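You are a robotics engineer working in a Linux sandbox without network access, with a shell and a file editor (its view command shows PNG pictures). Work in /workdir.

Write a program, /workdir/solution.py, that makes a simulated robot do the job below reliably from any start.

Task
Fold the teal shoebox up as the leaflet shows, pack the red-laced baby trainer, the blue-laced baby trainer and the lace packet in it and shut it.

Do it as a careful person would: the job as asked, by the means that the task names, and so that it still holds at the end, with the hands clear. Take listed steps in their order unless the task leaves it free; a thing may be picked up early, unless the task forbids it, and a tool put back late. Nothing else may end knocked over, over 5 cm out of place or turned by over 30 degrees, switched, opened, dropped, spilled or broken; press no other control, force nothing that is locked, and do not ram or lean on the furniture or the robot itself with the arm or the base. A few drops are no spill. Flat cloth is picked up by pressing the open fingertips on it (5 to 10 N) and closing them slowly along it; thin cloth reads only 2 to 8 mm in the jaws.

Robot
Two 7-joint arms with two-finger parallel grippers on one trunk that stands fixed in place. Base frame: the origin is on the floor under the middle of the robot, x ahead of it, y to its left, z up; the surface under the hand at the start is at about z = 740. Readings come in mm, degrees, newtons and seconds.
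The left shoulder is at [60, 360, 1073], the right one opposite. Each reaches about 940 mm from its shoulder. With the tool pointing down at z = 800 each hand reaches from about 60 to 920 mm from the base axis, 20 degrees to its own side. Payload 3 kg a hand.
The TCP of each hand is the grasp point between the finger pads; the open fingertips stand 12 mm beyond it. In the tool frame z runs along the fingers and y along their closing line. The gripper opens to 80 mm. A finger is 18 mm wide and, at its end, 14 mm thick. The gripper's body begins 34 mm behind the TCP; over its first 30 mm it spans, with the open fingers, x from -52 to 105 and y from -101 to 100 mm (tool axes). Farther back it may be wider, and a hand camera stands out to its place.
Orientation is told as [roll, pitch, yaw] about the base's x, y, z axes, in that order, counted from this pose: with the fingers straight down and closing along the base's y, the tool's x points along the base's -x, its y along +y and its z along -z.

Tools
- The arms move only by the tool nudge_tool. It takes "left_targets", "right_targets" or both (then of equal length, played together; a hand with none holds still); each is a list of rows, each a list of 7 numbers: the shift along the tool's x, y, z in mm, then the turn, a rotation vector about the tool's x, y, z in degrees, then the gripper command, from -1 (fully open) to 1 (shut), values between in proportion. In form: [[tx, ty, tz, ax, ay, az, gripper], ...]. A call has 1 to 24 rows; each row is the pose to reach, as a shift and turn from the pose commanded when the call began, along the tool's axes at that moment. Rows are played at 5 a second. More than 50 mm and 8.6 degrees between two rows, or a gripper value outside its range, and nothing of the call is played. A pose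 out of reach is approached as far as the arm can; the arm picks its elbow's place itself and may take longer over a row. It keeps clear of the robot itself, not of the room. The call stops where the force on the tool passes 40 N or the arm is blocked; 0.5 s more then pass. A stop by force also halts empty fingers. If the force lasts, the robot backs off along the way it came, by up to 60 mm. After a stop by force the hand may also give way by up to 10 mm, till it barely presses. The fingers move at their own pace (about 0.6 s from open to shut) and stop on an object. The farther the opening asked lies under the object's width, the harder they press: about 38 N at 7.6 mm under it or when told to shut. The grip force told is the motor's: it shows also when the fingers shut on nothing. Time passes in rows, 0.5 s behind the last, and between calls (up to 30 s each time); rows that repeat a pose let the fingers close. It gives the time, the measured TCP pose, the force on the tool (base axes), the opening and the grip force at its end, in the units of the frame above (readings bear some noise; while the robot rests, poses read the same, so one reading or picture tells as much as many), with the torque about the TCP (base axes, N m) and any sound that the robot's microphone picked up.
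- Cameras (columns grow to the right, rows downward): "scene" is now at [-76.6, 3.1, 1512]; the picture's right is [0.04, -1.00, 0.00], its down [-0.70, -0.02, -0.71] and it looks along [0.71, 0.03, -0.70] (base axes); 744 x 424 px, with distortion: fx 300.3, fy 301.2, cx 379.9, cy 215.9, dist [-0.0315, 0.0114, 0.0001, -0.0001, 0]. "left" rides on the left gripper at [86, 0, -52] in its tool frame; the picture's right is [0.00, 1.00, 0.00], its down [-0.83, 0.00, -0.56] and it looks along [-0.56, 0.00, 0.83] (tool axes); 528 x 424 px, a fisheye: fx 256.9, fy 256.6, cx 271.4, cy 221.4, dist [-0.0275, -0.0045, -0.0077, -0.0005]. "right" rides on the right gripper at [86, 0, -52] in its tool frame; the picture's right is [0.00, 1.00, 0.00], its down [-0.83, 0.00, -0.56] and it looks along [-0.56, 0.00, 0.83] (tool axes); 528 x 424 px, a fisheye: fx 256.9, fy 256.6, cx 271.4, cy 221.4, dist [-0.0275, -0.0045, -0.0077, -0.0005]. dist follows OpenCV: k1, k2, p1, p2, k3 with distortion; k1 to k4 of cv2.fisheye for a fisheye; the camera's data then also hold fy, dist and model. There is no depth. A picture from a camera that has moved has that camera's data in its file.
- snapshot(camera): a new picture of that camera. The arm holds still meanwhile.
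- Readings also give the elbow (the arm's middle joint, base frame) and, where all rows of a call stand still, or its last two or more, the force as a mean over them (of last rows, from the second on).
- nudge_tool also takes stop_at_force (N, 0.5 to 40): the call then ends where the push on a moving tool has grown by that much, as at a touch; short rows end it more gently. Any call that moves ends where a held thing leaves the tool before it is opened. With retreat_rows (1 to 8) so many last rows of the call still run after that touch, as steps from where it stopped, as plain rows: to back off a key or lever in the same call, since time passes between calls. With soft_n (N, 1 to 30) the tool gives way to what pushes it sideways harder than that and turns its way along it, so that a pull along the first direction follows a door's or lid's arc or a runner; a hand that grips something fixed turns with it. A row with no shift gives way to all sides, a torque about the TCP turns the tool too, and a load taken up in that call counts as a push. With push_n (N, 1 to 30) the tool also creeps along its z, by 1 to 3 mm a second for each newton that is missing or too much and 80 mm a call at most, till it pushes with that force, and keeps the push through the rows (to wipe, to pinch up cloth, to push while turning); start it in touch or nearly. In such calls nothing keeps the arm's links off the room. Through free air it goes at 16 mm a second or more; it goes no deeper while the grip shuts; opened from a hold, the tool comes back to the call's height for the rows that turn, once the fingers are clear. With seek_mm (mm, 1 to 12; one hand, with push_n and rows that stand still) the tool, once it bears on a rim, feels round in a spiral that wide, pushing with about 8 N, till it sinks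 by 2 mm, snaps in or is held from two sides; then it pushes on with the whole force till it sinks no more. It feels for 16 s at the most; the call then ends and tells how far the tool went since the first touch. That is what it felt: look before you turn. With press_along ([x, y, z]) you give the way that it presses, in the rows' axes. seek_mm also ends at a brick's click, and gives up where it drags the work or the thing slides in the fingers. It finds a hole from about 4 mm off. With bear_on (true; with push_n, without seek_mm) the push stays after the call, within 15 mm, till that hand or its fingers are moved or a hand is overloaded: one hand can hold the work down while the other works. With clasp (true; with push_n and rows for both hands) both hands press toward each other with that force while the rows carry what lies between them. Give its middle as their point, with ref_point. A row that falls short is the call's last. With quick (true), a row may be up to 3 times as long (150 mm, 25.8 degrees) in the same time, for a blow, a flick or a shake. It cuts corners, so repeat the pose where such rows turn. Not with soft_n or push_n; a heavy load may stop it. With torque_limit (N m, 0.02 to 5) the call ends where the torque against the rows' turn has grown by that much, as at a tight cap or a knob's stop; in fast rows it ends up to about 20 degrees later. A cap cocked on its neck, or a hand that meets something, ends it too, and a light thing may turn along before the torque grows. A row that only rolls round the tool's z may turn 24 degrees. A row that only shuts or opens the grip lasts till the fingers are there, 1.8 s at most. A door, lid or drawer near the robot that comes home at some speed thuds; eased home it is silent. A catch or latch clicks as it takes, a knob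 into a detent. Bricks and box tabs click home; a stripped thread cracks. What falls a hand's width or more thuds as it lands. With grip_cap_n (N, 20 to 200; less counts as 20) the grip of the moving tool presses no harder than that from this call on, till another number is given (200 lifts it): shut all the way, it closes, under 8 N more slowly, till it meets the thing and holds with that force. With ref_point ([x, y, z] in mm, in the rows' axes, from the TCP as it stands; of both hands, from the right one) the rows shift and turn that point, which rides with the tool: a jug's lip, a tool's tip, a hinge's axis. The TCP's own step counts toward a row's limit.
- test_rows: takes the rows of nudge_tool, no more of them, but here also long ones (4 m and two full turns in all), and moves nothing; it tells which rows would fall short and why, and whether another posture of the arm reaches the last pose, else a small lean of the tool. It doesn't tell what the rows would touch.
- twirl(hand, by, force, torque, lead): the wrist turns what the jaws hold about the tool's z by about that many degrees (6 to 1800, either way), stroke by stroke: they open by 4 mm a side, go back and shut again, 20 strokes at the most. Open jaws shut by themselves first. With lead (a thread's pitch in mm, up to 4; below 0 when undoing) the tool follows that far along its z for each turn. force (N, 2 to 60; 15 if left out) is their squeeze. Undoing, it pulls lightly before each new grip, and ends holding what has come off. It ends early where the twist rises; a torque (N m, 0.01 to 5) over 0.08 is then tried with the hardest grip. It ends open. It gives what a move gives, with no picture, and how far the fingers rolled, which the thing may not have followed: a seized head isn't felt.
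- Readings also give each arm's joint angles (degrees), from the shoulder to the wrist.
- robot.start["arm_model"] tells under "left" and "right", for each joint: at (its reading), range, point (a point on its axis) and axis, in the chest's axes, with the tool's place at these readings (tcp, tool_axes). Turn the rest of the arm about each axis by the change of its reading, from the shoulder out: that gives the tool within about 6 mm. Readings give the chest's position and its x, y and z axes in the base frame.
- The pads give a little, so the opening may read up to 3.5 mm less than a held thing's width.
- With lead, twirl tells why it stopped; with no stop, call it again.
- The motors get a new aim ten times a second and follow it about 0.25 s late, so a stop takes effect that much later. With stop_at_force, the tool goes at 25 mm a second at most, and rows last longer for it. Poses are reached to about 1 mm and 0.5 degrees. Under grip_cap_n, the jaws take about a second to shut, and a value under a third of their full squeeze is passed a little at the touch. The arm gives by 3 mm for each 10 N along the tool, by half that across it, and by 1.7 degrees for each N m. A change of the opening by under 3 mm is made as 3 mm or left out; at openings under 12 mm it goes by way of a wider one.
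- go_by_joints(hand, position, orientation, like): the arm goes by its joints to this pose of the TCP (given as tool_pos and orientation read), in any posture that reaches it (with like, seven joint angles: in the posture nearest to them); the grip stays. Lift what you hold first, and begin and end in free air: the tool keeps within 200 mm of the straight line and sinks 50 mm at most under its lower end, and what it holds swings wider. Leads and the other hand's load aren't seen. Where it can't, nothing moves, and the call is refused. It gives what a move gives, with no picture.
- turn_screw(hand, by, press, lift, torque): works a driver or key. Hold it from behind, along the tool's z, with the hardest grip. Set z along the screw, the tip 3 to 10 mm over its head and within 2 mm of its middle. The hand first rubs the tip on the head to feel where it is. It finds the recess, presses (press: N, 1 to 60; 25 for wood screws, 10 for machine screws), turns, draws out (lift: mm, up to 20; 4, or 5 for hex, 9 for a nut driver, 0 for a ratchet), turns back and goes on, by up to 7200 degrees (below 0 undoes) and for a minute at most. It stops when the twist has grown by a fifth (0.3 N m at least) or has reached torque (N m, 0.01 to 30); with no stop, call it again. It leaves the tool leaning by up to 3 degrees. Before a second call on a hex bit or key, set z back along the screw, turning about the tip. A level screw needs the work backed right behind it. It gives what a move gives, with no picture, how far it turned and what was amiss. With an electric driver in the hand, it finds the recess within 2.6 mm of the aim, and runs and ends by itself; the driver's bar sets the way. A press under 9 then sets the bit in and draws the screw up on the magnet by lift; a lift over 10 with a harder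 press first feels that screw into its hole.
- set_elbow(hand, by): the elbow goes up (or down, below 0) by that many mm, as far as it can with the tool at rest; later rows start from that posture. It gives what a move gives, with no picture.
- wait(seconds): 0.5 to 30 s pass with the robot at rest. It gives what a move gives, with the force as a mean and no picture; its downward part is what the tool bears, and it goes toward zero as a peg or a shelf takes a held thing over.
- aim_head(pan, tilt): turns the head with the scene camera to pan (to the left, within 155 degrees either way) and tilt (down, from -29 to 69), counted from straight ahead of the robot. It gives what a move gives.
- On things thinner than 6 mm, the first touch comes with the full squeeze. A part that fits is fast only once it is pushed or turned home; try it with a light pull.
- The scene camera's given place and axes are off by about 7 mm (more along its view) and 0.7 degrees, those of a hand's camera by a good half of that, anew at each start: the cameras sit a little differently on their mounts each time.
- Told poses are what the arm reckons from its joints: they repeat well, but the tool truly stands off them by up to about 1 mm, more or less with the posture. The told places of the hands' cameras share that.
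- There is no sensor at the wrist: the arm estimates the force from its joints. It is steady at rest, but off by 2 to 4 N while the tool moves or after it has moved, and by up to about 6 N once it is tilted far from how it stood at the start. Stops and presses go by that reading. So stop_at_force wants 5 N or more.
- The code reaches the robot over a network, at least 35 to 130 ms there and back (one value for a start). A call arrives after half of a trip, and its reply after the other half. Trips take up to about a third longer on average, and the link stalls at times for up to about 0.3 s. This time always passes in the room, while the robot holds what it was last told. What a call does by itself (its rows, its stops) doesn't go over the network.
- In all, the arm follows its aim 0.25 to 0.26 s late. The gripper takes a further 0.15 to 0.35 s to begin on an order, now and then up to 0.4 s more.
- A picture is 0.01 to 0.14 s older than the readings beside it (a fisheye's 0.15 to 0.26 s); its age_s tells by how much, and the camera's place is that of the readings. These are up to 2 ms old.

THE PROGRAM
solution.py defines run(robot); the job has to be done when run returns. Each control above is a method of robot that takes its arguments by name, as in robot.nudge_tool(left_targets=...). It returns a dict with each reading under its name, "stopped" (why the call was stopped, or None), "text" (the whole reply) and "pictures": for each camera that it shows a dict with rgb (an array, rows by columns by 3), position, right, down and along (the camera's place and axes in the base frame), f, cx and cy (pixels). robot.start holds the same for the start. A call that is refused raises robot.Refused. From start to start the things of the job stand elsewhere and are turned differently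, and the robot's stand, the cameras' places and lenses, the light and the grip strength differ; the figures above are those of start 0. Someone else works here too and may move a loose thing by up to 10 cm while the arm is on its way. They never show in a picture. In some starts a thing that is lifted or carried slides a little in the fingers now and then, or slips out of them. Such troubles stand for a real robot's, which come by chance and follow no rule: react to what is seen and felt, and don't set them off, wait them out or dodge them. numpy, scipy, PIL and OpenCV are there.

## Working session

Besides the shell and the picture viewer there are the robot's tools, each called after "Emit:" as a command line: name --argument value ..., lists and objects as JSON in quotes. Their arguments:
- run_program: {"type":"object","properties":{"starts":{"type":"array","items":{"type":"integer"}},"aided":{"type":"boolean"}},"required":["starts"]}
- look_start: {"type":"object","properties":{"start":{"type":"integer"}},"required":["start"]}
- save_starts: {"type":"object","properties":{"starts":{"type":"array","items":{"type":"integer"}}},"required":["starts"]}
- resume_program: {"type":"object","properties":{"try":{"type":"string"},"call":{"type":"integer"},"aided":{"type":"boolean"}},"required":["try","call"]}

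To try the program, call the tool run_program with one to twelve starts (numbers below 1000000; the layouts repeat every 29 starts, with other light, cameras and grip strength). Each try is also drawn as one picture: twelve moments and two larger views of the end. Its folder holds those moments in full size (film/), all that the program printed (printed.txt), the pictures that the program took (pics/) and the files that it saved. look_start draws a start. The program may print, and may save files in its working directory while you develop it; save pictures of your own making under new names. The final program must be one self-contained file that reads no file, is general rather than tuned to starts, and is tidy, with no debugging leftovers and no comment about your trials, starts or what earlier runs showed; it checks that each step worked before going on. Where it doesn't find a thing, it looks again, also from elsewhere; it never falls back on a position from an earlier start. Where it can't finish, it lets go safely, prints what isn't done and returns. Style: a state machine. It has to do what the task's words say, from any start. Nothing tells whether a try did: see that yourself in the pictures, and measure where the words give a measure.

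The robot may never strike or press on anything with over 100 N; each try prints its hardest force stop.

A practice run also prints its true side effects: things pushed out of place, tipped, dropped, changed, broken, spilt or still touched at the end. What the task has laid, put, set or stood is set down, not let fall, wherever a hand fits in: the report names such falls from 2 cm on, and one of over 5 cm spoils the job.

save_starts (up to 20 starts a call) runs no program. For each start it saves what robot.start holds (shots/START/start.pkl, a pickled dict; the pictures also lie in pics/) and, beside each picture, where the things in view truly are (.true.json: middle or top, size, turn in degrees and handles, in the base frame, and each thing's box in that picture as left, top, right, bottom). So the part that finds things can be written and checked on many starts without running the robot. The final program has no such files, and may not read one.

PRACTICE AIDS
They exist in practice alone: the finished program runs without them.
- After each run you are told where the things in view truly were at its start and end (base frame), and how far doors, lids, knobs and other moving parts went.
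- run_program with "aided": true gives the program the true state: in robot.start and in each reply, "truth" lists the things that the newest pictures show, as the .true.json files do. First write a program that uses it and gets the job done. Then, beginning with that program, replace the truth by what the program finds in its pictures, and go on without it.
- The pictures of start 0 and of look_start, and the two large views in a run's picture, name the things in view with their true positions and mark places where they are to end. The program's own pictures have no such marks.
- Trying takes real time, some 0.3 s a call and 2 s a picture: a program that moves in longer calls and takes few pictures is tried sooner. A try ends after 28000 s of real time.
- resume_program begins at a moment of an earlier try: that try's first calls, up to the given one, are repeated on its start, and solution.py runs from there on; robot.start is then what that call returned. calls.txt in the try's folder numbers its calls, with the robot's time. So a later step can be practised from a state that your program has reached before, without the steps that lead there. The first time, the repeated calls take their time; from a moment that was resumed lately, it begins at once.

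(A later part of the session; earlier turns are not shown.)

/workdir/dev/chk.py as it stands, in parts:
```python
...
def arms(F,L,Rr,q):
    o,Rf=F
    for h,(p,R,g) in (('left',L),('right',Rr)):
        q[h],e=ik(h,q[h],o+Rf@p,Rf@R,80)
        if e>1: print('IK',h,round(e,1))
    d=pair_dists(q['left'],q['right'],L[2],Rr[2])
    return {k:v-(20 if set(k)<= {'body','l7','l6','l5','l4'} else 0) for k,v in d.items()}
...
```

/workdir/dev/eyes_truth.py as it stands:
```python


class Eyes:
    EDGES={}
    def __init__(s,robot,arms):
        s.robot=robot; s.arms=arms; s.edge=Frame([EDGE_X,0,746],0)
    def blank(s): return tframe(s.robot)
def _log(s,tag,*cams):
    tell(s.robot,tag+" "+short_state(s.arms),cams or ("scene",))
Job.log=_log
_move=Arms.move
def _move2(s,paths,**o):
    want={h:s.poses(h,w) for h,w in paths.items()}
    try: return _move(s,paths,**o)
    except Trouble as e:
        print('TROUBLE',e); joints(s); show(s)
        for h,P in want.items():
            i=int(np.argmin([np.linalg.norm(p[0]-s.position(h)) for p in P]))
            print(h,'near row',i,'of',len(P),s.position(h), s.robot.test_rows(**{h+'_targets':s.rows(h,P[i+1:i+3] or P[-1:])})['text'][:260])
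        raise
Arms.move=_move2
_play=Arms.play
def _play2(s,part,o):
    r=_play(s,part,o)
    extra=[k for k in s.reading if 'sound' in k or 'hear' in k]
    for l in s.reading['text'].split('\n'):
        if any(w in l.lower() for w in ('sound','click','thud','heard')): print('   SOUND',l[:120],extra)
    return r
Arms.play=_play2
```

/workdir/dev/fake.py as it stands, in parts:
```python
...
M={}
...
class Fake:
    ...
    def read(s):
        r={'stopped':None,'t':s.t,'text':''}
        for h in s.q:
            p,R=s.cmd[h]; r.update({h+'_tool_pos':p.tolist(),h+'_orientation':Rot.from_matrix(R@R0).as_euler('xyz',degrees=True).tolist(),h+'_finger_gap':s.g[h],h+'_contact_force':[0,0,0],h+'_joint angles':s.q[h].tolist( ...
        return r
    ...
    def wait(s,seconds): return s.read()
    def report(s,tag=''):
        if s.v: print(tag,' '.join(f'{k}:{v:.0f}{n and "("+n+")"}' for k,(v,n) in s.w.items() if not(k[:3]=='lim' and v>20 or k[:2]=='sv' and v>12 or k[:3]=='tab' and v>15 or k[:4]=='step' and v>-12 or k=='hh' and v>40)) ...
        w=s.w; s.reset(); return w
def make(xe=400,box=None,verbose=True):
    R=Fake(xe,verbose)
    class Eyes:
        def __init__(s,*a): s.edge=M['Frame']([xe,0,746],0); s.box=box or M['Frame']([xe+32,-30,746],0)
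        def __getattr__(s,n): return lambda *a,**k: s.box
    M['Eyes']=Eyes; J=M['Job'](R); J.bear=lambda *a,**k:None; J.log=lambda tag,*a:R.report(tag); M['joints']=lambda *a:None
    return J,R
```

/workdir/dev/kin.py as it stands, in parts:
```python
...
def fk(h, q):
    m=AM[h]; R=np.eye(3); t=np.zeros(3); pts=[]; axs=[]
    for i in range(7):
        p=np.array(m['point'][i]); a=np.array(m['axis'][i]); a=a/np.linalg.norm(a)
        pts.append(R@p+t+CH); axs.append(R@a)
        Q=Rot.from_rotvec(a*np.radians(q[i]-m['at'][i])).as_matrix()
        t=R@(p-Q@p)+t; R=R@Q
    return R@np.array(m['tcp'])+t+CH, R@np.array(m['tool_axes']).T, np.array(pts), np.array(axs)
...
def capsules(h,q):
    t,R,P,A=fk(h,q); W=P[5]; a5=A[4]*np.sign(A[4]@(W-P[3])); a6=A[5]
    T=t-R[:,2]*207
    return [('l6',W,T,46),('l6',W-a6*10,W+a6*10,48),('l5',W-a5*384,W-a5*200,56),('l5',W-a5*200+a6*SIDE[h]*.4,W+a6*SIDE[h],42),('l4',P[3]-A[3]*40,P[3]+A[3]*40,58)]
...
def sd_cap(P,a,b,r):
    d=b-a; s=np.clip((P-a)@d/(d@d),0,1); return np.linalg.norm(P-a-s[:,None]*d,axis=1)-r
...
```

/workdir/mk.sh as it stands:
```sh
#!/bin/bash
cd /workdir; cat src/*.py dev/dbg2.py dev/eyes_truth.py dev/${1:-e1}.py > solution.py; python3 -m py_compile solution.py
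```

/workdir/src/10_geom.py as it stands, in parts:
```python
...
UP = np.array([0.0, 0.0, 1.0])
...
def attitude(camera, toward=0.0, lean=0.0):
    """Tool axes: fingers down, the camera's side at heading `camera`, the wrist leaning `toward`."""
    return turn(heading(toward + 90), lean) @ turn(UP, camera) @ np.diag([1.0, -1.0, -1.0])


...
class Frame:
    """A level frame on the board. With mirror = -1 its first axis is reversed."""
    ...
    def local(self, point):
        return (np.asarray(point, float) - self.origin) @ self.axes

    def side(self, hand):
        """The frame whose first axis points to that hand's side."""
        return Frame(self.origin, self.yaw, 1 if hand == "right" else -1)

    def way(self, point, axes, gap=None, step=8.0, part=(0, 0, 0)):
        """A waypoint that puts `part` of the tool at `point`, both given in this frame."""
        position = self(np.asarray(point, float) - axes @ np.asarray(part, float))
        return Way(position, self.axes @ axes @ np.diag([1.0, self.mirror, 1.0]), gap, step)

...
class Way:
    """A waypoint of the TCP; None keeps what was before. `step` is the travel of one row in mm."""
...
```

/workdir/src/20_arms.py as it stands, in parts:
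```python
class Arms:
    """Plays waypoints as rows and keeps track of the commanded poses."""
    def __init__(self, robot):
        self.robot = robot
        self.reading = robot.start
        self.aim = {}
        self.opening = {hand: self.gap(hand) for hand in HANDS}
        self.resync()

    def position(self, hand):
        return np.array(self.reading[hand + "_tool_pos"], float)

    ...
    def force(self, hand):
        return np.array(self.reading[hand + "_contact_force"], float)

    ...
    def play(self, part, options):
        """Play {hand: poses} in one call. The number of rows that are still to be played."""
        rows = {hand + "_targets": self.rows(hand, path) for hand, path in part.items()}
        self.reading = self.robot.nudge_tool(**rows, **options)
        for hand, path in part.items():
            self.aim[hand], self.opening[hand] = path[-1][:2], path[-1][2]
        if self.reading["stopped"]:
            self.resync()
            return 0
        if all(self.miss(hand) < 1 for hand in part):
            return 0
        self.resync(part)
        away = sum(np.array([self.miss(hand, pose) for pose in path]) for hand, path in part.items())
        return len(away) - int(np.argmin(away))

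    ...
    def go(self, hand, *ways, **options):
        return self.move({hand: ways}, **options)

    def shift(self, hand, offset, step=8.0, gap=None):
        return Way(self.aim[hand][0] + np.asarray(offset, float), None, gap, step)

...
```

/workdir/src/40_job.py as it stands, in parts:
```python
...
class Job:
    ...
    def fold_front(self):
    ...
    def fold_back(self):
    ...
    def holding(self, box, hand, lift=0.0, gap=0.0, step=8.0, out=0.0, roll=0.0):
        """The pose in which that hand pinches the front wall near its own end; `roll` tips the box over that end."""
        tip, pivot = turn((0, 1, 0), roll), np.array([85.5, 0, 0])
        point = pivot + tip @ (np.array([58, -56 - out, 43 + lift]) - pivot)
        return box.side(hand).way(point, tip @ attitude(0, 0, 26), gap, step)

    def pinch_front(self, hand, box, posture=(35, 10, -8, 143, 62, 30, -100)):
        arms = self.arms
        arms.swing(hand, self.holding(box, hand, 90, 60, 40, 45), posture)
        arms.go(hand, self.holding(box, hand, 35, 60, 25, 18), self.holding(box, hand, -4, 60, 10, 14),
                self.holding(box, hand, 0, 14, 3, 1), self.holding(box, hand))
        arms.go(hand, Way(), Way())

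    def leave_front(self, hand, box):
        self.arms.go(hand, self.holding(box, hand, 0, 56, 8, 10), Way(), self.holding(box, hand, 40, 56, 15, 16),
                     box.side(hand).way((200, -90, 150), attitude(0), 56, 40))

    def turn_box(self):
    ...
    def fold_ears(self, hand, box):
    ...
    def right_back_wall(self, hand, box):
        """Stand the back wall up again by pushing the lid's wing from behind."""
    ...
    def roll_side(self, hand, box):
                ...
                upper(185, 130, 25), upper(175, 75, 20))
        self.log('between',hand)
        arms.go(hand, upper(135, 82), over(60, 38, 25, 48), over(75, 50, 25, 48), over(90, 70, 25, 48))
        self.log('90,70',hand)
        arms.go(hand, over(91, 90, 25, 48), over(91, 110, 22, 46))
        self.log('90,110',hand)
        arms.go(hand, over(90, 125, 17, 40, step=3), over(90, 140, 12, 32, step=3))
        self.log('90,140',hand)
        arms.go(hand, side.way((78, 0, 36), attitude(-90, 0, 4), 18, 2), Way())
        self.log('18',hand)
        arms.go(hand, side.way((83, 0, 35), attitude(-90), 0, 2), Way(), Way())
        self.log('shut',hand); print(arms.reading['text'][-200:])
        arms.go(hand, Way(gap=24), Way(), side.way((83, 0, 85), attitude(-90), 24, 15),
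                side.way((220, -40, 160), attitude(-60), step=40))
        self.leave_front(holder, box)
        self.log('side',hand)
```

Emit:
resume_program --try "034_start8" --call 163 --aided true

```text
start 8: the program crashed; ended at 298 s after 4 calls; force stops 0; side effects: baby box front is still touched; picture: runs/035_start8/film.png
truly, at the start (base frame, mm): teal shoebox middle [541.0, 43.0, 747.0], turned -90.0 degrees; red-laced baby trainer middle [655.0, 284.0, 766.0], turned -127.0 degrees; teal shoebox inside top [545.0, 43.0, 748.0], turned -90.0 degrees; blue-laced baby trainer middle [715.0, -229.0, 766.0], turned -158.0 degrees; lace packet middle [492.0, -322.0, 755.0], turned -6.0 degrees; teal shoebox left wall top middle [540.0, 188.0, 747.0], turned to -0.0 degrees (shut 90.0, open 0.0); teal shoebox left outer wall middle [540.0, 157.0, 747.0], turned to 0.0 degrees (shut 90.0, open 0.0); teal shoebox left inner wall middle [540.0, 219.0, 747.0], turned to -0.0 degrees (shut 90.0, open 0.0); teal shoebox left back ear middle [623.0, 151.0, 747.0], turned to 0.0 degrees (shut 90.0, open 0.0); teal shoebox left front ear middle [457.0, 151.0, 747.0], turned to -0.0 degrees (shut 90.0, open 0.0); teal shoebox right inner wall middle [542.0, -133.0, 747.0], turned to -0.0 degrees (shut 90.0, open 0.0); teal shoebox right wall top middle [541.0, -102.0, 747.0], turned to -0.0 degrees (shut 90.0, open 0.0); teal shoebox back wall middle [625.0, 43.0, 747.0], turned to -0.0 degrees (shut 90.0, open 0.0); packing kit board middle [616.0, 43.0, 743.0], turned -90.0 degrees; teal shoebox left lid wing middle [710.0, 143.0, 747.0], turned to 0.0 degrees (shut 90.0, open 0.0); teal shoebox right outer wall middle [541.0,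 -71.0, 747.0], turned to 0.0 degrees (shut 90.0, open 0.0)
truly, at the end (base frame, mm): teal shoebox middle [495.0, 104.0, 747.0], turned -90.0 degrees; red-laced baby trainer middle [656.0, 284.0, 766.0], turned -127.0 degrees; teal shoebox inside top [499.0, 104.0, 748.0], turned -90.0 degrees; blue-laced baby trainer middle [716.0, -229.0, 766.0], turned -158.0 degrees; lace packet middle [492.0, -322.0, 755.0], turned -6.0 degrees; teal shoebox right outer wall middle [496.0, 18.0, 776.0], turned to 89.5 degrees (shut 90.0, open 0.0); teal shoebox right inner wall middle [496.0, 23.0, 777.0], turned to 96.5 degrees (shut 90.0, open 0.0); teal shoebox right wall top middle [496.0, 20.0, 804.0], turned to 82.7 degrees (shut 90.0, open 0.0); teal shoebox right front ear middle [464.0, 20.0, 774.0], turned to 89.5 degrees (shut 90.0, open 0.0); teal shoebox left front ear middle [463.0, 187.0, 774.0], turned to 91.8 degrees (shut 90.0, open 0.0); teal shoebox front wall middle [439.0, 104.0, 775.0], turned to 89.6 degrees (shut 90.0, open 0.0); teal shoebox left outer wall middle [495.0, 219.0, 747.0], turned to 0.8 degrees (shut 90.0, open 0.0); teal shoebox left back ear middle [529.0, 190.0, 776.0], turned to 83.9 degrees (shut 90.0, open 0.0); teal shoebox back wall middle [554.0, 104.0, 775.0], turned to 84.7 degrees (shut 90.0, open 0.0); teal shoebox right lid wing middle [557.0, 6.0, 860.0], turned to 1.5 degrees (shut 90.0, open 0.0); teal shoebox left wall top middle [494.0, 249.0, 748.0], turned to -0.1 degrees (shut 90.0, open 0.0)
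truly, parts that move: teal shoebox left wall top turns from 90 (shut) to 0 (open) degrees: -0 at the start, -0.1 to -0 on the way, -0.1 at the end; teal shoebox left outer wall turns from 90 (shut) to 0 (open) degrees: 0 at the start, 0 to 9.9 on the way, 0.8 at the end; teal shoebox left inner wall turns from 90 (shut) to 0 (open) degrees: -0 at the start, -0 to 0.1 on the way, 0.1 at the end; teal shoebox left back ear turns from 90 (shut) to 0 (open) degrees: 0 at the start, 0 to 83.9 on the way, 83.9 at the end; teal shoebox left front ear turns from 90 (shut) to 0 (open) degrees: -0 at the start, -0 to 91.8 on the way, 91.8 at the end; teal shoebox right inner wall turns from 90 (shut) to 0 (open) degrees: -0 at the start, -0 to 96.5 on the way, 96.5 at the end; teal shoebox right wall top turns from 90 (shut) to 0 (open) degrees: -0 at the start, -0 to 93.2 on the way, 82.7 at the end; teal shoebox back wall turns from 90 (shut) to 0 (open) degrees: -0 at the start, -0 to 87.6 on the way, 84.7 at the end
>> 14 t296 lF[-1,2,6]g2 rF[-2,0,8]g15 ([495.0, 104.0, 747.0], -90.0, 0) Bw=85 Fw=90 LBe=84 LFe=92 RBe=90 RFe=90 Rinw=76 Routw=90 Rwtop=90
TROUBLE the arm was stopped: stopped in row 3 (right hand): the held thing left the tool; the commanded pose is now the measured one
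q [45, 18, -17, 146, 85, 28, -141] [50, 34, -8, 119, 9, 27, 35]
 t 297.5 | l e[0.0, 0.0, 0.0] F[-1, 1, 2] g1.9 | r e[0.0, 0.0, 0.0] F[2, -1, 1] g9.0
right near row 0 of 3 [495.4  20.3 774.3] every row is in reach
Traceback (most recent call last):
  File "solution.py", line 561, in run
    arms.go(hand, side.way((83, 0, 29), attitude(-90), 9, 2), Way(), Way()); log('9')
    ~~~~~~~^^^^^^^^^^^^^^^^^^^^^^^^^^^^^^^^^^^^^^^^^^^^^^^^^^^^^^^^^^^^^^^^
  File "solution.py", line 239, in go
    return self.move({hand: ways}, **options)
           ~~~~~~~~~^^^^^^^^^^^^^^^^^^^^^^^^^
  File "solution.py", line 537, in _move2
    try: return _move(s,paths,**o)
                ~~~~~^^^^^^^^^^^^^
  File "solution.py", line 218, in move
    raise Trouble(f"the arm was stopped: {self.reading['stopped']}")
<run_path>.Trouble: the arm was stopped: stopped in row 3 (right hand): the held thing left the tool; the commanded pose is now the measured one
```

```bash
cd /workdir && cat > dev/e1.py <<'E'


EDGE_X=396
def run(robot):
    J=Job(robot); log=J.log; quiet=lambda *a:None; arms=J.arms
    arms.opening['left']=0; arms.opening['right']=18
    box=Frame([495,104,746],-90); hand='right'; side=box.side(hand)
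    arms.go(hand, side.way((81, 0, 29), attitude(-90), 14, 2), Way())
    try: arms.go(hand, side.way((83, 0, 29), attitude(-90), 9, 2), Way(), Way())
    except Trouble: pass
    print([l for l in arms.reading['text'].split('\n') if not l.startswith(('left','right_','chest','head'))], [k for k in arms.reading if not k.startswith(('left','right'))])
    log('9')
    arms.go(hand, Way(gap=24), Way(), side.way((83, 0, 80), attitude(-90), 24, 15), side.way((83, 0, 76), attitude(0), 50, 15)); log('open')
    arms.go(hand, side.way((83, 0, 71), attitude(0), 50, 2)); log('71')
    arms.go(hand, side.way((83, 0, 69), attitude(0), 50, 2)); log('69')
    arms.go(hand, side.way((83, 0, 67.5), attitude(0), 50, 2)); log('67.5')
    arms.go(hand, side.way((83, 0, 90), attitude(0), 50, 8)); log('off')
E
./mk.sh e1
```

```text
(no output)
```

Emit:
resume_program --try "034_start8" --call 163 --aided true

```text
start 8: the program ran to its end; ended at 306 s after 14 calls; force stops 0; side effects: baby box front is still touched; baby box lid is still touched; baby box right dust is still touched; picture: runs/036_start8/film.png
truly, at the start (base frame, mm): teal shoebox middle [541.0, 43.0, 747.0], turned -90.0 degrees; red-laced baby trainer middle [655.0, 284.0, 766.0], turned -127.0 degrees; teal shoebox inside top [545.0, 43.0, 748.0], turned -90.0 degrees; blue-laced baby trainer middle [715.0, -229.0, 766.0], turned -158.0 degrees; lace packet middle [492.0, -322.0, 755.0], turned -6.0 degrees; teal shoebox left wall top middle [540.0, 188.0, 747.0], turned to -0.0 degrees (shut 90.0, open 0.0); teal shoebox left outer wall middle [540.0, 157.0, 747.0], turned to 0.0 degrees (shut 90.0, open 0.0); teal shoebox left inner wall middle [540.0, 219.0, 747.0],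 turned to -0.0 degrees (shut 90.0, open 0.0); teal shoebox left back ear middle [623.0, 151.0, 747.0], turned to 0.0 degrees (shut 90.0, open 0.0); teal shoebox left front ear middle [457.0, 151.0, 747.0], turned to -0.0 degrees (shut 90.0, open 0.0); teal shoebox right inner wall middle [542.0, -133.0, 747.0], turned to -0.0 degrees (shut 90.0, open 0.0); teal shoebox right wall top middle [541.0, -102.0, 747.0], turned to -0.0 degrees (shut 90.0, open 0.0); teal shoebox back wall middle [625.0, 43.0, 747.0], turned to -0.0 degrees (shut 90.0, open 0.0); packing kit board middle [616.0, 43.0, 743.0], turned -90.0 degrees; teal shoebox left lid wing middle [710.0, 143.0, 747.0], turned to 0.0 degrees (shut 90.0, open 0.0); teal shoebox right outer wall middle [541.0, -71.0, 747.0], turned to 0.0 degrees (shut 90.0, open 0.0)
truly, at the end (base frame, mm): teal shoebox middle [496.0, 105.0, 747.0], turned -89.0 degrees; teal shoebox inside top [500.0, 105.0, 748.0], turned -89.0 degrees; blue-laced baby trainer middle [716.0, -229.0, 766.0], turned -158.0 degrees; lace packet middle [492.0, -322.0, 755.0], turned -6.0 degrees; teal shoebox right wall top middle [497.0, 21.0, 805.0], turned to 81.9 degrees (shut 90.0, open 0.0); teal shoebox left front ear middle [463.0, 187.0, 775.0], turned to 91.7 degrees (shut 90.0, open 0.0); teal shoebox front wall middle [440.0, 104.0, 775.0], turned to 89.0 degrees (shut 90.0, open 0.0); teal shoebox right outer wall middle [497.0, 19.0, 776.0], turned to 89.6 degrees (shut 90.0, open 0.0); teal shoebox right back ear middle [532.0, 22.0, 777.0], turned to 89.9 degrees (shut 90.0, open 0.0); teal shoebox left outer wall middle [495.0, 219.0, 748.0], turned to 0.8 degrees (shut 90.0, open 0.0); teal shoebox right lid wing middle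 [586.0, 7.0, 854.0], turned to -5.6 degrees (shut 90.0, open 0.0); teal shoebox left back ear middle [530.0, 191.0, 777.0], turned to 83.9 degrees (shut 90.0, open 0.0); teal shoebox left wall top middle [494.0, 250.0, 748.0], turned to -0.1 degrees (shut 90.0, open 0.0); teal shoebox back wall middle [556.0, 106.0, 775.0], turned to 83.2 degrees (shut 90.0, open 0.0); teal shoebox lid middle [582.0, 106.0, 853.0], turned to -18.3 degrees (shut 90.0, open 0.0); teal shoebox left inner wall middle [494.0, 280.0, 748.0], turned to 0.1 degrees (shut 90.0, open 0.0)
truly, parts that move: teal shoebox left wall top turns from 90 (shut) to 0 (open) degrees: -0 at the start, -0.1 to -0 on the way, -0.1 at the end; teal shoebox left outer wall turns from 90 (shut) to 0 (open) degrees: 0 at the start, 0 to 0.8 on the way, 0.8 at the end; teal shoebox left inner wall turns from 90 (shut) to 0 (open) degrees: -0 at the start, -0 to 0.1 on the way, 0.1 at the end; teal shoebox left back ear turns from 90 (shut) to 0 (open) degrees: 0 at the start, 0 to 83.9 on the way, 83.9 at the end; teal shoebox left front ear turns from 90 (shut) to 0 (open) degrees: -0 at the start, -0 to 91.8 on the way, 91.7 at the end; teal shoebox right inner wall turns from 90 (shut) to 0 (open) degrees: -0 at the start, -0 to 100.9 on the way, 97.3 at the end; teal shoebox right wall top turns from 90 (shut) to 0 (open) degrees: -0 at the start, -0 to 93.2 on the way, 81.9 at the end; teal shoebox back wall turns from 90 (shut) to 0 (open) degrees: -0 at the start, -0 to 84.7 on the way, 83.2 at the end
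TROUBLE the arm was stopped: stopped in row 3 (right hand): the held thing left the tool; the commanded pose is now the measured one
q [45, 18, -17, 146, 85, 28, -141] [50, 34, -8, 119, 9, 27, 35]
 t 297.4 | l e[0.0, 0.0, 0.0] F[-2, 1, 1] g1.9 | r e[0.0, 0.0, 0.0] F[2, -2, 0] g9.0
right near row 0 of 3 [495.3  20.6 774.5] every row is in reach
['t: 297.4', "right joints allow a turn about the tool's z of: [90.0, -290.0]", 'stopped in row 3 (right hand): the held thing left the tool; the commanded pose is now the measured one'] ['stopped', 'text', 't', 'chest position', 'chest axes', 'head pan, tilt', 'stopped in row 3 (right hand)', 'truth', 'pictures']
>> 9 t297 lF[-2,1,1]g2 ([495.0, 104.0, 747.0], -90.0, 0) Bw=85 Fw=90 LBe=84 LFe=92 RFe=90 Rinw=98 Routw=90 Rwtop=81
>> open t302 lF[0,2,2]g2 ([497.0, 106.0, 747.0], -88.0, 0) Bw=83 Fw=89 LBe=84 LFe=92 RFe=90 Rinw=98 Rlidwing=-6 Routw=90 Rwtop=81
>> 71 t303 lF[0,2,1]g2 ([497.0, 106.0, 747.0], -89.0, 0) Bw=83 Fw=89 LBe=84 LFe=92 RFe=90 Rinw=101 Rlidwing=-6 Routw=90 Rwtop=78
>> 69 t304 lF[0,1,1]g2 rF[-1,-1,6]g50 ([497.0, 106.0, 747.0], -89.0, 0) Bw=83 Fw=89 LBe=84 LFe=92 RFe=90 Rinw=100 Rlidwing=-6 Routw=90 Rwtop=79
>> 67.5 t305 lF[0,2,1]g2 rF[-2,-1,10]g50 ([497.0, 106.0, 747.0], -89.0, 0) Bw=83 Fw=89 LBe=84 LFe=92 RFe=90 Rinw=98 Rlidwing=-6 Routw=90 Rwtop=82
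>> off t306 lF[-1,2,1]g2 ([496.0, 105.0, 747.0], -89.0, 0) Bw=83 Fw=89 LBe=84 LFe=92 RFe=90 Rinw=97 Rlidwing=-6 Routw=90 Rwtop=82
```

```bash
cd /workdir && python - <<'E'
s=open('dev/eyes_truth.py').read()
s=s[:s.index('_play=Arms.play')]
s+='''
class Spy:
    def __init__(s,r): s._r=r
    def __getattr__(s,n):
        f=getattr(s._r,n)
        if n in('start','Refused'): return f
        def g(*a,**k):
            o=f(*a,**k)
            if n!='test_rows':
                for l in o.get('text','').split('\\n'):
                    if l.strip() and not l.startswith(('t:','left','right','chest','head','scene','truth')): print('   TEXT',n,l[:140])
            return o
        return g
'''
open('dev/eyes_truth.py','w').write(s)
E
cat > dev/e1.py <<'E'


EDGE_X=396
def run(robot):
    robot=Spy(robot)
    J=Job(robot); log=J.log; quiet=lambda *a:None; arms=J.arms
    arms.opening['left']=0; arms.opening['right']=18
    box=Frame([495,104,746],-90); hand='right'; side=box.side(hand)
    arms.go(hand, side.way((81, 0, 29), attitude(-90), 14, 2), Way())
    try: arms.go(hand, side.way((83, 0, 29), attitude(-90), 9, 2), Way(), Way())
    except Trouble: pass
    arms.wait(1)
    arms.go(hand, side.way((83, 0, 29), attitude(-90), 0, 2), Way(), Way(),Way(),grip_cap_n=20); log('cap20')
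    arms.go(hand, side.way((83, 0, 29), attitude(-90), 0, 2), Way(), Way(),Way(),grip_cap_n=200); log('cap200')
    arms.go(hand, Way(gap=24), Way(), side.way((83, 0, 80), attitude(-90), 24, 15), side.way((83, 0, 76), attitude(-90), 0, 15),Way(),Way()); log('open')
    for w in (71,68,66,64.5):
        arms.go(hand, side.way((83, 0, w), attitude(-90), 0, 2)); log(str(w))
    arms.go(hand, side.way((83, 0, 90), attitude(-90), 50, 8)); log('off')
    J.leave_front('left',box)
    arms.go(hand, side.way((200, -20, 150), attitude(-90), 80, 30))
    arms.go('left', box.side('left').way((10, -20, 140), attitude(0), 80, 30)); robot.snapshot(camera='left')
E
./mk.sh e1
```

```text
(no output)
```

Emit:
resume_program --try "034_start8" --call 163 --aided true

```text
start 8: the program ran to its end; ended at 318 s after 24 calls; force stops 0; side effects: baby box flap is still touched; picture: runs/037_start8/film.png
truly, at the start (base frame, mm): teal shoebox middle [541.0, 43.0, 747.0], turned -90.0 degrees; red-laced baby trainer middle [655.0, 284.0, 766.0], turned -127.0 degrees; teal shoebox inside top [545.0, 43.0, 748.0], turned -90.0 degrees; blue-laced baby trainer middle [715.0, -229.0, 766.0], turned -158.0 degrees; lace packet middle [492.0, -322.0, 755.0], turned -6.0 degrees; teal shoebox left wall top middle [540.0, 188.0, 747.0], turned to -0.0 degrees (shut 90.0, open 0.0); teal shoebox left outer wall middle [540.0, 157.0, 747.0], turned to 0.0 degrees (shut 90.0, open 0.0); teal shoebox left inner wall middle [540.0, 219.0, 747.0], turned to -0.0 degrees (shut 90.0, open 0.0); teal shoebox left back ear middle [623.0, 151.0, 747.0], turned to 0.0 degrees (shut 90.0, open 0.0); teal shoebox left front ear middle [457.0, 151.0, 747.0], turned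 to -0.0 degrees (shut 90.0, open 0.0); teal shoebox right inner wall middle [542.0, -133.0, 747.0], turned to -0.0 degrees (shut 90.0, open 0.0); teal shoebox right wall top middle [541.0, -102.0, 747.0], turned to -0.0 degrees (shut 90.0, open 0.0); teal shoebox back wall middle [625.0, 43.0, 747.0], turned to -0.0 degrees (shut 90.0, open 0.0); packing kit board middle [616.0, 43.0, 743.0], turned -90.0 degrees; teal shoebox left lid wing middle [710.0, 143.0, 747.0], turned to 0.0 degrees (shut 90.0, open 0.0); teal shoebox right outer wall middle [541.0, -71.0, 747.0], turned to 0.0 degrees (shut 90.0, open 0.0)
truly, at the end (base frame, mm): teal shoebox middle [515.0, 112.0, 748.0], turned -105.0 degrees; red-laced baby trainer middle [656.0, 284.0, 766.0], turned -127.0 degrees; teal shoebox inside top [519.0, 111.0, 749.0], turned -105.0 degrees; blue-laced baby trainer middle [716.0, -229.0, 766.0], turned -158.0 degrees; lace packet middle [492.0, -322.0, 755.0], turned -6.0 degrees; teal shoebox lid middle [574.0, 96.0, 859.0], turned to 2.8 degrees (shut 90.0, open 0.0); teal shoebox front wall middle [462.0, 126.0, 777.0], turned to 89.6 degrees (shut 90.0, open 0.0); teal shoebox tuck flap middle [576.0, 96.0, 939.0], turned to 0.7 degrees (shut 90.0, open 0.0); teal shoebox right wall top middle [495.0, 30.0, 805.0], turned to 88.3 degrees (shut 90.0, open 0.0); teal shoebox right lid wing middle [549.0, 1.0, 861.0], turned to 1.5 degrees (shut 90.0, open 0.0); teal shoebox right inner wall middle [495.0, 33.0, 777.0], turned to 91.0 degrees (shut 90.0, open 0.0); teal shoebox right outer wall middle [494.0, 28.0, 777.0], turned to 89.5 degrees (shut 90.0, open 0.0); teal shoebox left front ear middle [507.0, 199.0, 776.0], turned to 91.7 degrees (shut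 90.0, open 0.0); teal shoebox back wall middle [571.0, 97.0, 776.0], turned to 87.1 degrees (shut 90.0, open 0.0); teal shoebox left lid wing middle [600.0, 192.0, 860.0], turned to 0.0 degrees (shut 90.0, open 0.0); teal shoebox right back ear middle [526.0, 22.0, 776.0], turned to 89.5 degrees (shut 90.0, open 0.0)
truly, parts that move: teal shoebox left wall top turns from 90 (shut) to 0 (open) degrees: -0 at the start, -0.1 to -0 on the way, -0.1 at the end; teal shoebox left outer wall turns from 90 (shut) to 0 (open) degrees: 0 at the start, 0 to 0.8 on the way, 0.8 at the end; teal shoebox left inner wall turns from 90 (shut) to 0 (open) degrees: -0 at the start, -0 to 0.1 on the way, 0.1 at the end; teal shoebox left back ear turns from 90 (shut) to 0 (open) degrees: 0 at the start, 0 to 83.9 on the way, 83.9 at the end; teal shoebox left front ear turns from 90 (shut) to 0 (open) degrees: -0 at the start, -0 to 91.8 on the way, 91.7 at the end; teal shoebox right inner wall turns from 90 (shut) to 0 (open) degrees: -0 at the start, -0 to 98.8 on the way, 91 at the end; teal shoebox right wall top turns from 90 (shut) to 0 (open) degrees: -0 at the start, -0 to 93.2 on the way, 88.3 at the end; teal shoebox back wall turns from 90 (shut) to 0 (open) degrees: -0 at the start, -0 to 87.1 on the way, 87.1 at the end
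   TEXT nudge_tool stopped in row 3 (right hand): the held thing left the tool; the commanded pose is now the measured one
TROUBLE the arm was stopped: stopped in row 3 (right hand): the held thing left the tool; the commanded pose is now the measured one
q [45, 18, -17, 146, 85, 28, -141] [50, 34, -8, 119, 9, 27, 35]
 t 297.4 | l e[0.0, 0.0, 0.0] F[-2, 1, 1] g1.9 | r e[0.0, 0.0, 0.0] F[2, -2, 0] g9.0
right near row 0 of 3 [495.3  20.6 774.5] every row is in reach
   TEXT snapshot taken
>> cap20 t300 lF[-2,1,1]g2 rF[2,-2,0]g6 ([495.0, 104.0, 747.0], -90.0, 0) Bw=85 Fw=90 LBe=84 LFe=92 RFe=90 Rinw=99 Routw=90 Rwtop=82
   TEXT snapshot taken
>> cap200 t302 lF[-2,1,0]g2 rF[2,-1,0]g6 ([495.0, 104.0, 747.0], -90.0, 0) Bw=85 Fw=90 LBe=84 LFe=92 RFe=90 Rinw=99 Routw=90 Rwtop=82
   TEXT snapshot taken
>> open t305 lF[-1,1,0]g2 ([495.0, 104.0, 747.0], -90.0, 0) Bw=85 Fw=90 LBe=84 LFe=92 lid=4 RFe=90 Rinw=98 Routw=90 Rwtop=81
   TEXT snapshot taken
>> 71 t306 lF[-1,1,0]g2 ([495.0, 104.0, 747.0], -90.0, 0) Bw=85 Fw=90 LBe=84 LFe=92 lid=4 RFe=90 Rinw=92 Routw=90 Rwtop=87
   TEXT nudge_tool heard: click, click
   TEXT snapshot taken
>> 68 t307 lF[-1,2,0]g2 rF[0,-1,8]g0 ([495.0, 104.0, 747.0], -90.0, 0) Bw=87 Fw=90 LBe=84 LFe=92 lid=4 RFe=90 Rinw=91 Routw=90 Rwtop=88
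   TEXT snapshot taken
>> 66 t308 lF[-1,1,0]g2 rF[-1,-1,12]g0 ([495.0, 104.0, 747.0], -90.0, 0) Bw=87 Fw=90 LBe=84 LFe=92 lid=4 RFe=90 Rinw=91 Routw=90 Rwtop=88
   TEXT snapshot taken
>> 64.5 t309 lF[0,2,0]g2 rF[-2,-2,16]g0 ([495.0, 104.0, 747.0], -90.0, 0) Bw=87 Fw=90 LBe=84 LFe=92 lid=4 RFe=90 Rinw=91 Routw=90 Rwtop=88
   TEXT snapshot taken
>> off t310 lF[-1,1,0]g2 ([495.0, 104.0, 747.0], -90.0, 0) Fw=90 LBe=84 LFe=92 lid=4 RFe=90 Rinw=91 Routw=90 Rwtop=88
   TEXT snapshot taken
```

```bash
cd /workdir
python - <<'E'
s=open('src/40_job.py').read()
i=s.index("        arms.go(hand, side.way((78, 0, 36)")
s=s[:i]+'''        arms.go(hand, side.way((78, 0, 36), attitude(-90, 0, 4), 18, 2), side.way((81, 0, 29), attitude(-90), 14, 2), Way())
        arms.go(hand, side.way((83, 0, 29), attitude(-90), 0, 2), Way(), Way(), grip_cap_n=20)
        self.log('shut',hand)
        arms.go(hand, Way(gap=24), Way(), side.way((83, 0, 82), attitude(-90), 24, 15), Way(gap=0), Way(),
                side.way((82, 0, 72), attitude(-90), 0, 3))
        arms.clicks = 0
        while arms.clicks < 2 and arms.force(hand)[2] < 26 and side.local(arms.position(hand))[2] > 62:
            arms.go(hand, arms.shift(hand, -2.5 * UP))
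            self.log('clicks %d'%arms.clicks)
        arms.go(hand, side.way((83, 0, 90), attitude(-90), 0, 10), side.way((220, -40, 160), attitude(-60), step=40))
        self.leave_front(holder, box)
        self.log('side',hand)
'''
s=s.replace("np.array([58, -56 - out, 43 + lift])","np.array([55, -56 - out, 43 + lift])")
open('src/40_job.py','w').write(s)
s=open('src/20_arms.py').read()
s=s.replace("""        self.aim = {}
""","""        self.aim = {}
        self.clicks = 0
""")
s=s.replace("""        for hand, path in part.items():
            self.aim[hand], self""","""        self.clicks += self.reading["text"].count("click")
        for hand, path in part.items():
            self.aim[hand], self""")
open('src/20_arms.py','w').write(s)
E
cat /tmp/t2.py; cat dev/boxm.py | head -80
```

```text
exec(open('/workdir/dev/fake.py').read())
M['print']=lambda *a:None
for xe in (388,):
    J,R=make(xe,verbose=False); J.fold_front(); J.fold_back(); R.report()
    J.log=lambda tag,*a:R.report(tag) if tag in('ears','side','162','hooked','righted') else None
    box=J.turn_box(); R.v=True; R.report('turned')
    R.box=box; R.ang={'front':81,'back':72,'lid':6,'tuck':9}; R.skip=('ront','be','fe','in','out','top')
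    J.fold_ears('left',box); J.fold_ears('right',box)
    R.ang.update({k:85 for k in('Lfe','Rfe','Lbe','Rbe')})
    J.pinch_front('left',box); J.right_back_wall('right',box)
    J.roll_side('right',box); J.pinch_front('right',box); J.roll_side('left',box)
import numpy as np, cv2
from scipy.spatial.transform import Rotation as Rot
from kin import hand_boxes, sd_box, box_pts
def mir(P): return [(-u,v) for u,v in P][::-1]
EAR=[(83,57.5),(136,57.5),(136,95),(112,109),(83,111)]
PANELS={'base':(None,None,None,[(-85.5,-56),(85.5,-56),(85.5,56),(-85.5,56)]),
 'front':('base',(0,-56),(-1,0),[(-83,-113),(-10,-113),(-7,-106),(0,-103),(7,-106),(10,-113),(83,-113),(83,-56),(-83,-56)]),
 'back':('base',(0,56),(1,0),[(-83,56),(83,56),(83,113),(-83,113)]),
 'lid':('back',(0,113),(1,0),[(-78.5,113),(78.5,113),(78.5,218),(73.5,222.5),(-73.5,222.5),(-78.5,218)]),
 'tuck':('lid',(0,222.5),(1,0),[(-73.5,222.5),(73.5,222.5),(73,255),(67,269),(54,275),(-54,275),(-67,269),(-73,255)])}
for n,s in (('R',1),('L',-1)):
    f=(lambda P:P) if s>0 else mir
    PANELS[n+'fe']=('front',(83*s,0),(0,-s),f([(u,-v) for u,v in EAR][::-1]))
    PANELS[n+'be']=('back',(83*s,0),(0,-s),f(EAR))
    PANELS[n+'out']=('base',(85.5*s,0),(0,-s),f([(85.5,-56),(142.5,-56),(142.5,56),(85.5,56)]))
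    PANELS[n+'top']=(n+'out',(142.5*s,0),(0,-s),f([(142.5,-54),(147.7,-54),(147.7,54),(142.5,54)]))
    PANELS[n+'in']=(n+'top',(147.7*s,0),(0,-s),f([(147.7,-54),(204,-51),(204,51),(147.7,54)]))
    PANELS[n+'wing']=('lid',(78.5*s,0),(0,-s),f([(78.5,114),(88,116),(100,124),(112,137),(127,162),(127,200),(78.5,218)]))
def xf(ang):
    T={'base':(np.eye(3),np.zeros(3))}
    for n,(par,o,a,_) in PANELS.items():
        if par is None: continue
        Q=Rot.from_rotvec(np.array([*a,0.])*np.radians(ang.get(n,0))).as_matrix(); o=np.array([*o,0.8])
        R,t=T[par]; T[n]=(R@Q,R@(o-Q@o)+t)
    return T
def pt(ang,n,u,v,w=0.8):
    R,t=xf(ang)[n]; return R@np.array([u,v,w])+t
SAMP={}
for n,(_,_,_,P) in PANELS.items():
    P=np.array(P,np.float32); lo,hi=P.min(0),P.max(0)
    G=[(u,v) for u in np.arange(lo[0],hi[0],4) for v in np.arange(lo[1],hi[1],4) if cv2.pointPolygonTest(P,(float(u),float(v)),False)>0]
    for a,b in zip(P,np.roll(P,-1,0)): G+=list(np.linspace(a,b,int(np.linalg.norm(b-a)/2)+2))
    SAMP[n]=np.c_[np.array(G),np.full(len(G),0.8)]
_hp={}
def clear(ang,p,R,gap=0,edge=None):
    """distances hand part -> panel, box frame"""
    T=xf(ang); out={}; B=hand_boxes(gap)
    for n,S in SAMP.items():
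        X=(S@T[n][0].T+T[n][1]-p)@R
        for b in B:
            k=('finger' if b[0] in('tip','fmid','fbase') else b[0],n); out[k]=min(out.get(k,1e9),sd_box(X,*b[1:]).min()-0.8)
    if gap not in _hp: _hp[gap]=[(b[0],box_pts(np.array(b[1],float),b[2],b[3],6)) for b in B]
    for n,P in _hp[gap]:
        X=P@R.T+p; d=X[:,2] if edge is None else np.maximum(X[:,2],edge[1]-X[:,:2]@np.array(edge[0]))
        k=('finger' if n in('tip','fmid','fbase') else n,'table'); out[k]=min(out.get(k,1e9),d.min())
    return out
def hh(a,b):
    out={}
    for x,y in ((a,b),(b,a)):
        B=hand_boxes(x[2])
        if y[2] not in _hp: _hp[y[2]]=[(q[0],box_pts(np.array(q[1],float),q[2],q[3],6)) for q in hand_boxes(y[2])]
        for n,P in _hp[y[2]]:
            X=(P@y[1].T+y[0]-x[0])@x[1]
            for q in B:
                d=sd_box(X,*q[1:]).min()-(20 if n in('body','l7','l6') and q[0] in('body','l7','l6') else 0)
                k=(q[0],n) if x is a else (n,q[0]); out[k]=min(out.get(k,1e9),d)
    return out
def top(o,n=4,lim=12): return ' '.join(f'{a}-{b}:{v:.0f}' for (a,b),v in sorted(o.items(),key=lambda x:x[1])[:n] if v<lim)
def rot(axis,deg):
    a=np.array(axis,float); return Rot.from_rotvec(a/np.linalg.norm(a)*np.radians(deg)).as_matrix()
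def tl(cam_dir,lean_dir=0,lean=0):
    return rot([-np.sin(np.radians(lean_dir)),np.cos(np.radians(lean_dir)),0],lean)@rot([0,0,1],cam_dir)@np.diag([1.,-1,-1])
def support(R,n,gap=0):
    """tool-frame fingertip point farthest along n"""
    C=np.array([(x,y*(gap/2+12.4),z) for x in(-9,9) for y in(-1,1) for z in(12.2,)]); s=(C@R.T)@np.array(n,float)
    return C[s>s.max()-0.3].mean(0)
def draw(ang,hands,view=(-60,30),size=520,scale=1.1,centre=(0,20,70)):
    az,el=np.radians(view); d=np.array([np.cos(az)*np.cos(el),np.sin(az)*np.cos(el),np.sin(el)])
    r=np.cross([0,0,1],d); r/=np.linalg.norm(r); up=np.cross(d,r); T=xf(ang); pts=[]; col=[]
    for n,S in SAMP.items():
        X=S@T[n][0].T+T[n][1]; sh=.55+.45*abs(T[n][0][:,2]@np.array([.3,.5,.8])); pts.append(X); col.append(np.tile(np.array([170,170,60])*sh,(len(X),1)))
    for (p,R,gap),c in zip(hands,([90,90,230],[230,140,90])):
        for b in hand_boxes(gap):
            X=box_pts(np.array(b[1],float),b[2],b[3],2.5); nn=(X-b[1])/np.array(b[2]); nn=nn**5; nn/=np.linalg.norm(nn,axis=1)[:,None]
            pts.append(X@R.T+p); col.append(np.array(c)*(.55+.45*np.abs(nn@R.T@np.array([.3,.5,.8])))[:,None])
    X=np.vstack(pts)-centre; C=np.vstack(col); im=np.full((size,size,3),255,np.uint8)
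    for i in np.argsort(X@d): cv2.circle(im,(int(size/2+scale*X[i]@r),int(size/2-scale*X[i]@up)),3,C[i].tolist(),-1)
    return im
```

```bash
cd /workdir && cat > /tmp/t3.py <<'E'
exec(open('/workdir/dev/fake.py').read())
M['print']=lambda *a:None
for xe in (388,447):
    J,R=make(xe,verbose=False); J.fold_front(); J.fold_back(); R.report()
    J.log=lambda tag,*a:R.report(tag) if tag in('side','hooked','rolled','between','shut') else None
    box=J.turn_box(); J.fold_ears('left',box); J.fold_ears('right',box)
    R.box=box; R.ang={'front':90,'back':87,'lid':4,'tuck':1}; R.skip=('ront','be','fe','in','out','top')
    R.ang.update({k:85 for k in('Lfe','Rfe','Lbe','Rbe')})
    J.pinch_front('left',box); J.right_back_wall('right',box)
    J.roll_side('right',box); R.v=True; R.ang.update(Rout=90,Rtop=90,Rin=90); R.skip=('ront',); J.pinch_front('right',box); R.report('pinch'); R.skip=('ront','be','fe','in','out','top'); J.roll_side('left',box)
E
python /tmp/t3.py
```

```text
   like right [35, 10, -8, 143, 62, 30, -100] -> [49, 12, 4, 139, 62, 17, -96] 0
pinch tabboxr:3(finger-Rin) link:124 l3[21,-14,-12,165,-6,29,-76] r3[43,29,6,127,75,14,-114]
   like left [-20, 12, 38, 143, 48, 34, -42] -> [-35, 2, 27, 145, 47, 50, -44] 0
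rolled link:218 tabboxr:9(body-Rout) l1[-35,2,27,145,47,50,-44] r5[35,28,11,128,95,20,-137]
hooked link:167 tabboxr:9(body-Rout) l12[-28,21,34,143,57,28,-49] r4[43,29,7,127,75,14,-114]
between tabboxl:3(block-tuck) link:60 hh:29(body-l7) l8[-30,16,31,146,42,26,-38] r4[43,29,7,127,75,14,-114]
shut tabboxl:5(block-Lwing) link:1 hh:16(body-body) l-2[28,23,-4,142,7,15,17] r4[43,29,7,127,75,14,-114]
side liml:17(q4) tabboxl:4(block-tuck) link:-1 hh:18(body-body) stepr:-15 tabboxr:10(body-front) l2[19,-8,-13,157,-4,32,-22] r1[58,-1,-21,151,-1,31,-52]
pinch tabboxr:3(finger-Rin) link:121 l2[32,-5,-24,155,-4,30,-78] r2[41,33,3,120,65,19,-107]
   like left [-20, 12, 38, 143, 48, 34, -42] -> [-33, 11, 26, 134, 41, 49, -38] 0
rolled link:227 tabboxr:9(body-Rout) l5[-33,11,26,134,41,49,-38] r6[31,33,11,121,82,22,-128]
hooked link:167 tabboxr:9(body-Rout) l13[-26,27,30,134,47,30,-41] r2[41,33,3,120,64,19,-107]
between tabboxl:3(block-tuck) link:62 hh:29(body-l7) l10[-26,22,26,136,34,28,-31] r2[41,33,3,120,64,19,-107]
shut tabboxl:5(block-Lwing) link:8 hh:16(body-body) l-1[23,28,-3,131,4,21,17] r2[41,33,3,120,64,19,-107]
side tabboxl:4(block-tuck) link:2 hh:18(body-body) tabboxr:10(body-front) l-0[11,1,-6,146,0,33,-25] r-3[59,6,-26,141,5,33,-61]
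```

```bash
cd /workdir && cat > /tmp/t4.py <<'E'
exec(open('/workdir/dev/fake.py').read())
M['print']=lambda *a:None
def det(ql,qr):
    def C(h,q):
        t,R=fk(h,q)[:2]; return capsules(h,q)+[('l7',t-R[:,2]*160,t-R[:,2]*110,46),('b',t-R[:,2]*68-R[:,1]*75,t-R[:,2]*68+R[:,1]*75,30)]
    return sorted((round(sd_cap(np.linspace(a,b,12),c,d,s).min()-r),n,m) for n,a,b,r in C('left',ql) for m,c,d,s in C('right',qr))[:3]
for xe in (396,):
    J,R=make(xe,verbose=False); J.fold_front(); J.fold_back(); R.report()
    J.log=lambda tag,*a:print(tag,det(R.q['left'],R.q['right'])) if tag in('90,110','90,140','shut') else None
    box=J.turn_box(); J.fold_ears('left',box); J.fold_ears('right',box)
    J.pinch_front('left',box); J.right_back_wall('right',box)
    J.roll_side('right',box); J.pinch_front('right',box); J.roll_side('left',box)
E
python /tmp/t4.py; cat dev/kin.py | sed -n 1,58p
```

```text
90,110 [(49, 'l5', 'l5'), (59, 'b', 'b'), (66, 'l7', 'b')]
90,140 [(41, 'b', 'b'), (48, 'l5', 'l5'), (56, 'l7', 'b')]
shut [(33, 'b', 'b'), (48, 'l5', 'l5'), (53, 'l5', 'l6')]
90,110 [(29, 'l5', 'l5'), (59, 'b', 'b'), (66, 'b', 'l7')]
90,140 [(5, 'l5', 'l5'), (41, 'b', 'b'), (56, 'b', 'l7')]
shut [(7, 'l5', 'l5'), (33, 'b', 'b'), (53, 'l5', 'l6')]
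import numpy as np, pickle
from scipy.spatial.transform import Rotation as Rot
AM = pickle.load(open('/workdir/shots/0/start.pkl','rb'))['arm_model']
CH = np.array([0,0,1073.])
def fk(h, q):
    m=AM[h]; R=np.eye(3); t=np.zeros(3); pts=[]; axs=[]
    for i in range(7):
        p=np.array(m['point'][i]); a=np.array(m['axis'][i]); a=a/np.linalg.norm(a)
        pts.append(R@p+t+CH); axs.append(R@a)
        Q=Rot.from_rotvec(a*np.radians(q[i]-m['at'][i])).as_matrix()
        t=R@(p-Q@p)+t; R=R@Q
    return R@np.array(m['tcp'])+t+CH, R@np.array(m['tool_axes']).T, np.array(pts), np.array(axs)
def ik(h, q, p, R, it=30):
    q=np.array(q,float); lo,hi=np.array(AM[h]['range']).T
    for _ in range(it):
        t,Rt,P,Ax=fk(h,q)
        e=np.r_[(p-t)/300, Rot.from_matrix(R@Rt.T).as_rotvec()]
        if np.linalg.norm(e)<1e-4: break
        J=np.vstack([np.cross(Ax,t-P).T/300,Ax.T])
        e*=min(1,0.3/np.linalg.norm(e))
        q=np.clip(q+np.degrees(J.T@np.linalg.solve(J@J.T+1e-4*np.eye(6),e)),lo,hi)
    return q, np.linalg.norm(p-fk(h,q)[0])
def hand_boxes(gap):
    g=gap/2; B=[]
    for s in (1,-1):
        B+= [('tip',(0,s*(g+6.2),3.5),(9,6.2,8.7),1),('fmid',(0,s*(g+14),-11),(10,6,6),1),('fbase',(0,s*(g+18),-25),(11,7.5,9),1)]
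    B+=[('body',(0,0,-68),(20,100,34),10),('body',(0,0,-76),(31,40,24),10),('block',(-41,0,-61),(11,16,19),1),('cam',(92,0,-62),(16,15,16),6),('cam',(55,0,-80),(28,5,12),4),
        ('l7',(0,0,-130),(44,44,30),28),('l7',(0,-60,-133),(24,32,21),12),('l6',(0,0,-205),(46,46,52),42)]
    return B
def sd_box(P,c,hs,r):
    d=np.abs(P-np.array(c))-(np.array(hs)-r)
    return np.linalg.norm(np.maximum(d,0),axis=-1)+np.minimum(d.max(-1),0)-r
def box_pts(c,hs,r,step=5):
    g=[np.linspace(-x,x,max(2,int(2*x/step)+1)) for x in hs]
    P=np.stack(np.meshgrid(*g),-1).reshape(-1,3); P=P[(np.abs(np.abs(P)-hs)<1e-6).any(1)]
    core=np.clip(P,-(np.array(hs)-r),np.array(hs)-r); d=P-core
    return core+d/np.linalg.norm(d,axis=1)[:,None]*r+c
def capsules(h,q):
    t,R,P,A=fk(h,q); W=P[5]; a5=A[4]*np.sign(A[4]@(W-P[3])); a6=A[5]
    T=t-R[:,2]*207
    return [('l6',W,T,46),('l6',W-a6*10,W+a6*10,48),('l5',W-a5*384,W-a5*200,56),('l5',W-a5*200+a6*SIDE[h]*.4,W+a6*SIDE[h],42),('l4',P[3]-A[3]*40,P[3]+A[3]*40,58)]
SIDE={'left':-80,'right':80}
def sd_cap(P,a,b,r):
    d=b-a; s=np.clip((P-a)@d/(d@d),0,1); return np.linalg.norm(P-a-s[:,None]*d,axis=1)-r
_c={}
def pair_dists(ql,qr,gl=0,gr=0,poses=None):
    S={}
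    for h,q,g in (('left',ql,gl),('right',qr,gr)):
        t,R=fk(h,q)[:2] if poses is None else poses[h]
        if g not in _c: _c[g]=[(b,box_pts(np.array(b[1],float),b[2],b[3],8)) for b in hand_boxes(g)]
        S[h]=[(b[0],pts@R.T+t,0,(lambda X,b=b,R=R,t=t: sd_box((X-t)@R,*b[1:]))) for b,pts in _c[g]]
        S[h]+=[(n,np.linspace(a,b,20),r,(lambda X,a=a,b=b,r=r: sd_cap(X,a,b,r))) for n,a,b,r in capsules(h,q)]
    out={}
    for n1,p1,r1,f1 in S['left']:
        for n2,p2,r2,f2 in S['right']:
            d=(f1(p2).min()-r2) if (r2 or len(p2)<len(p1)) and not r1 else f2(p1).min()-r1
            k=(n1,n2); out[k]=min(out.get(k,1e9),d)
    return out
```

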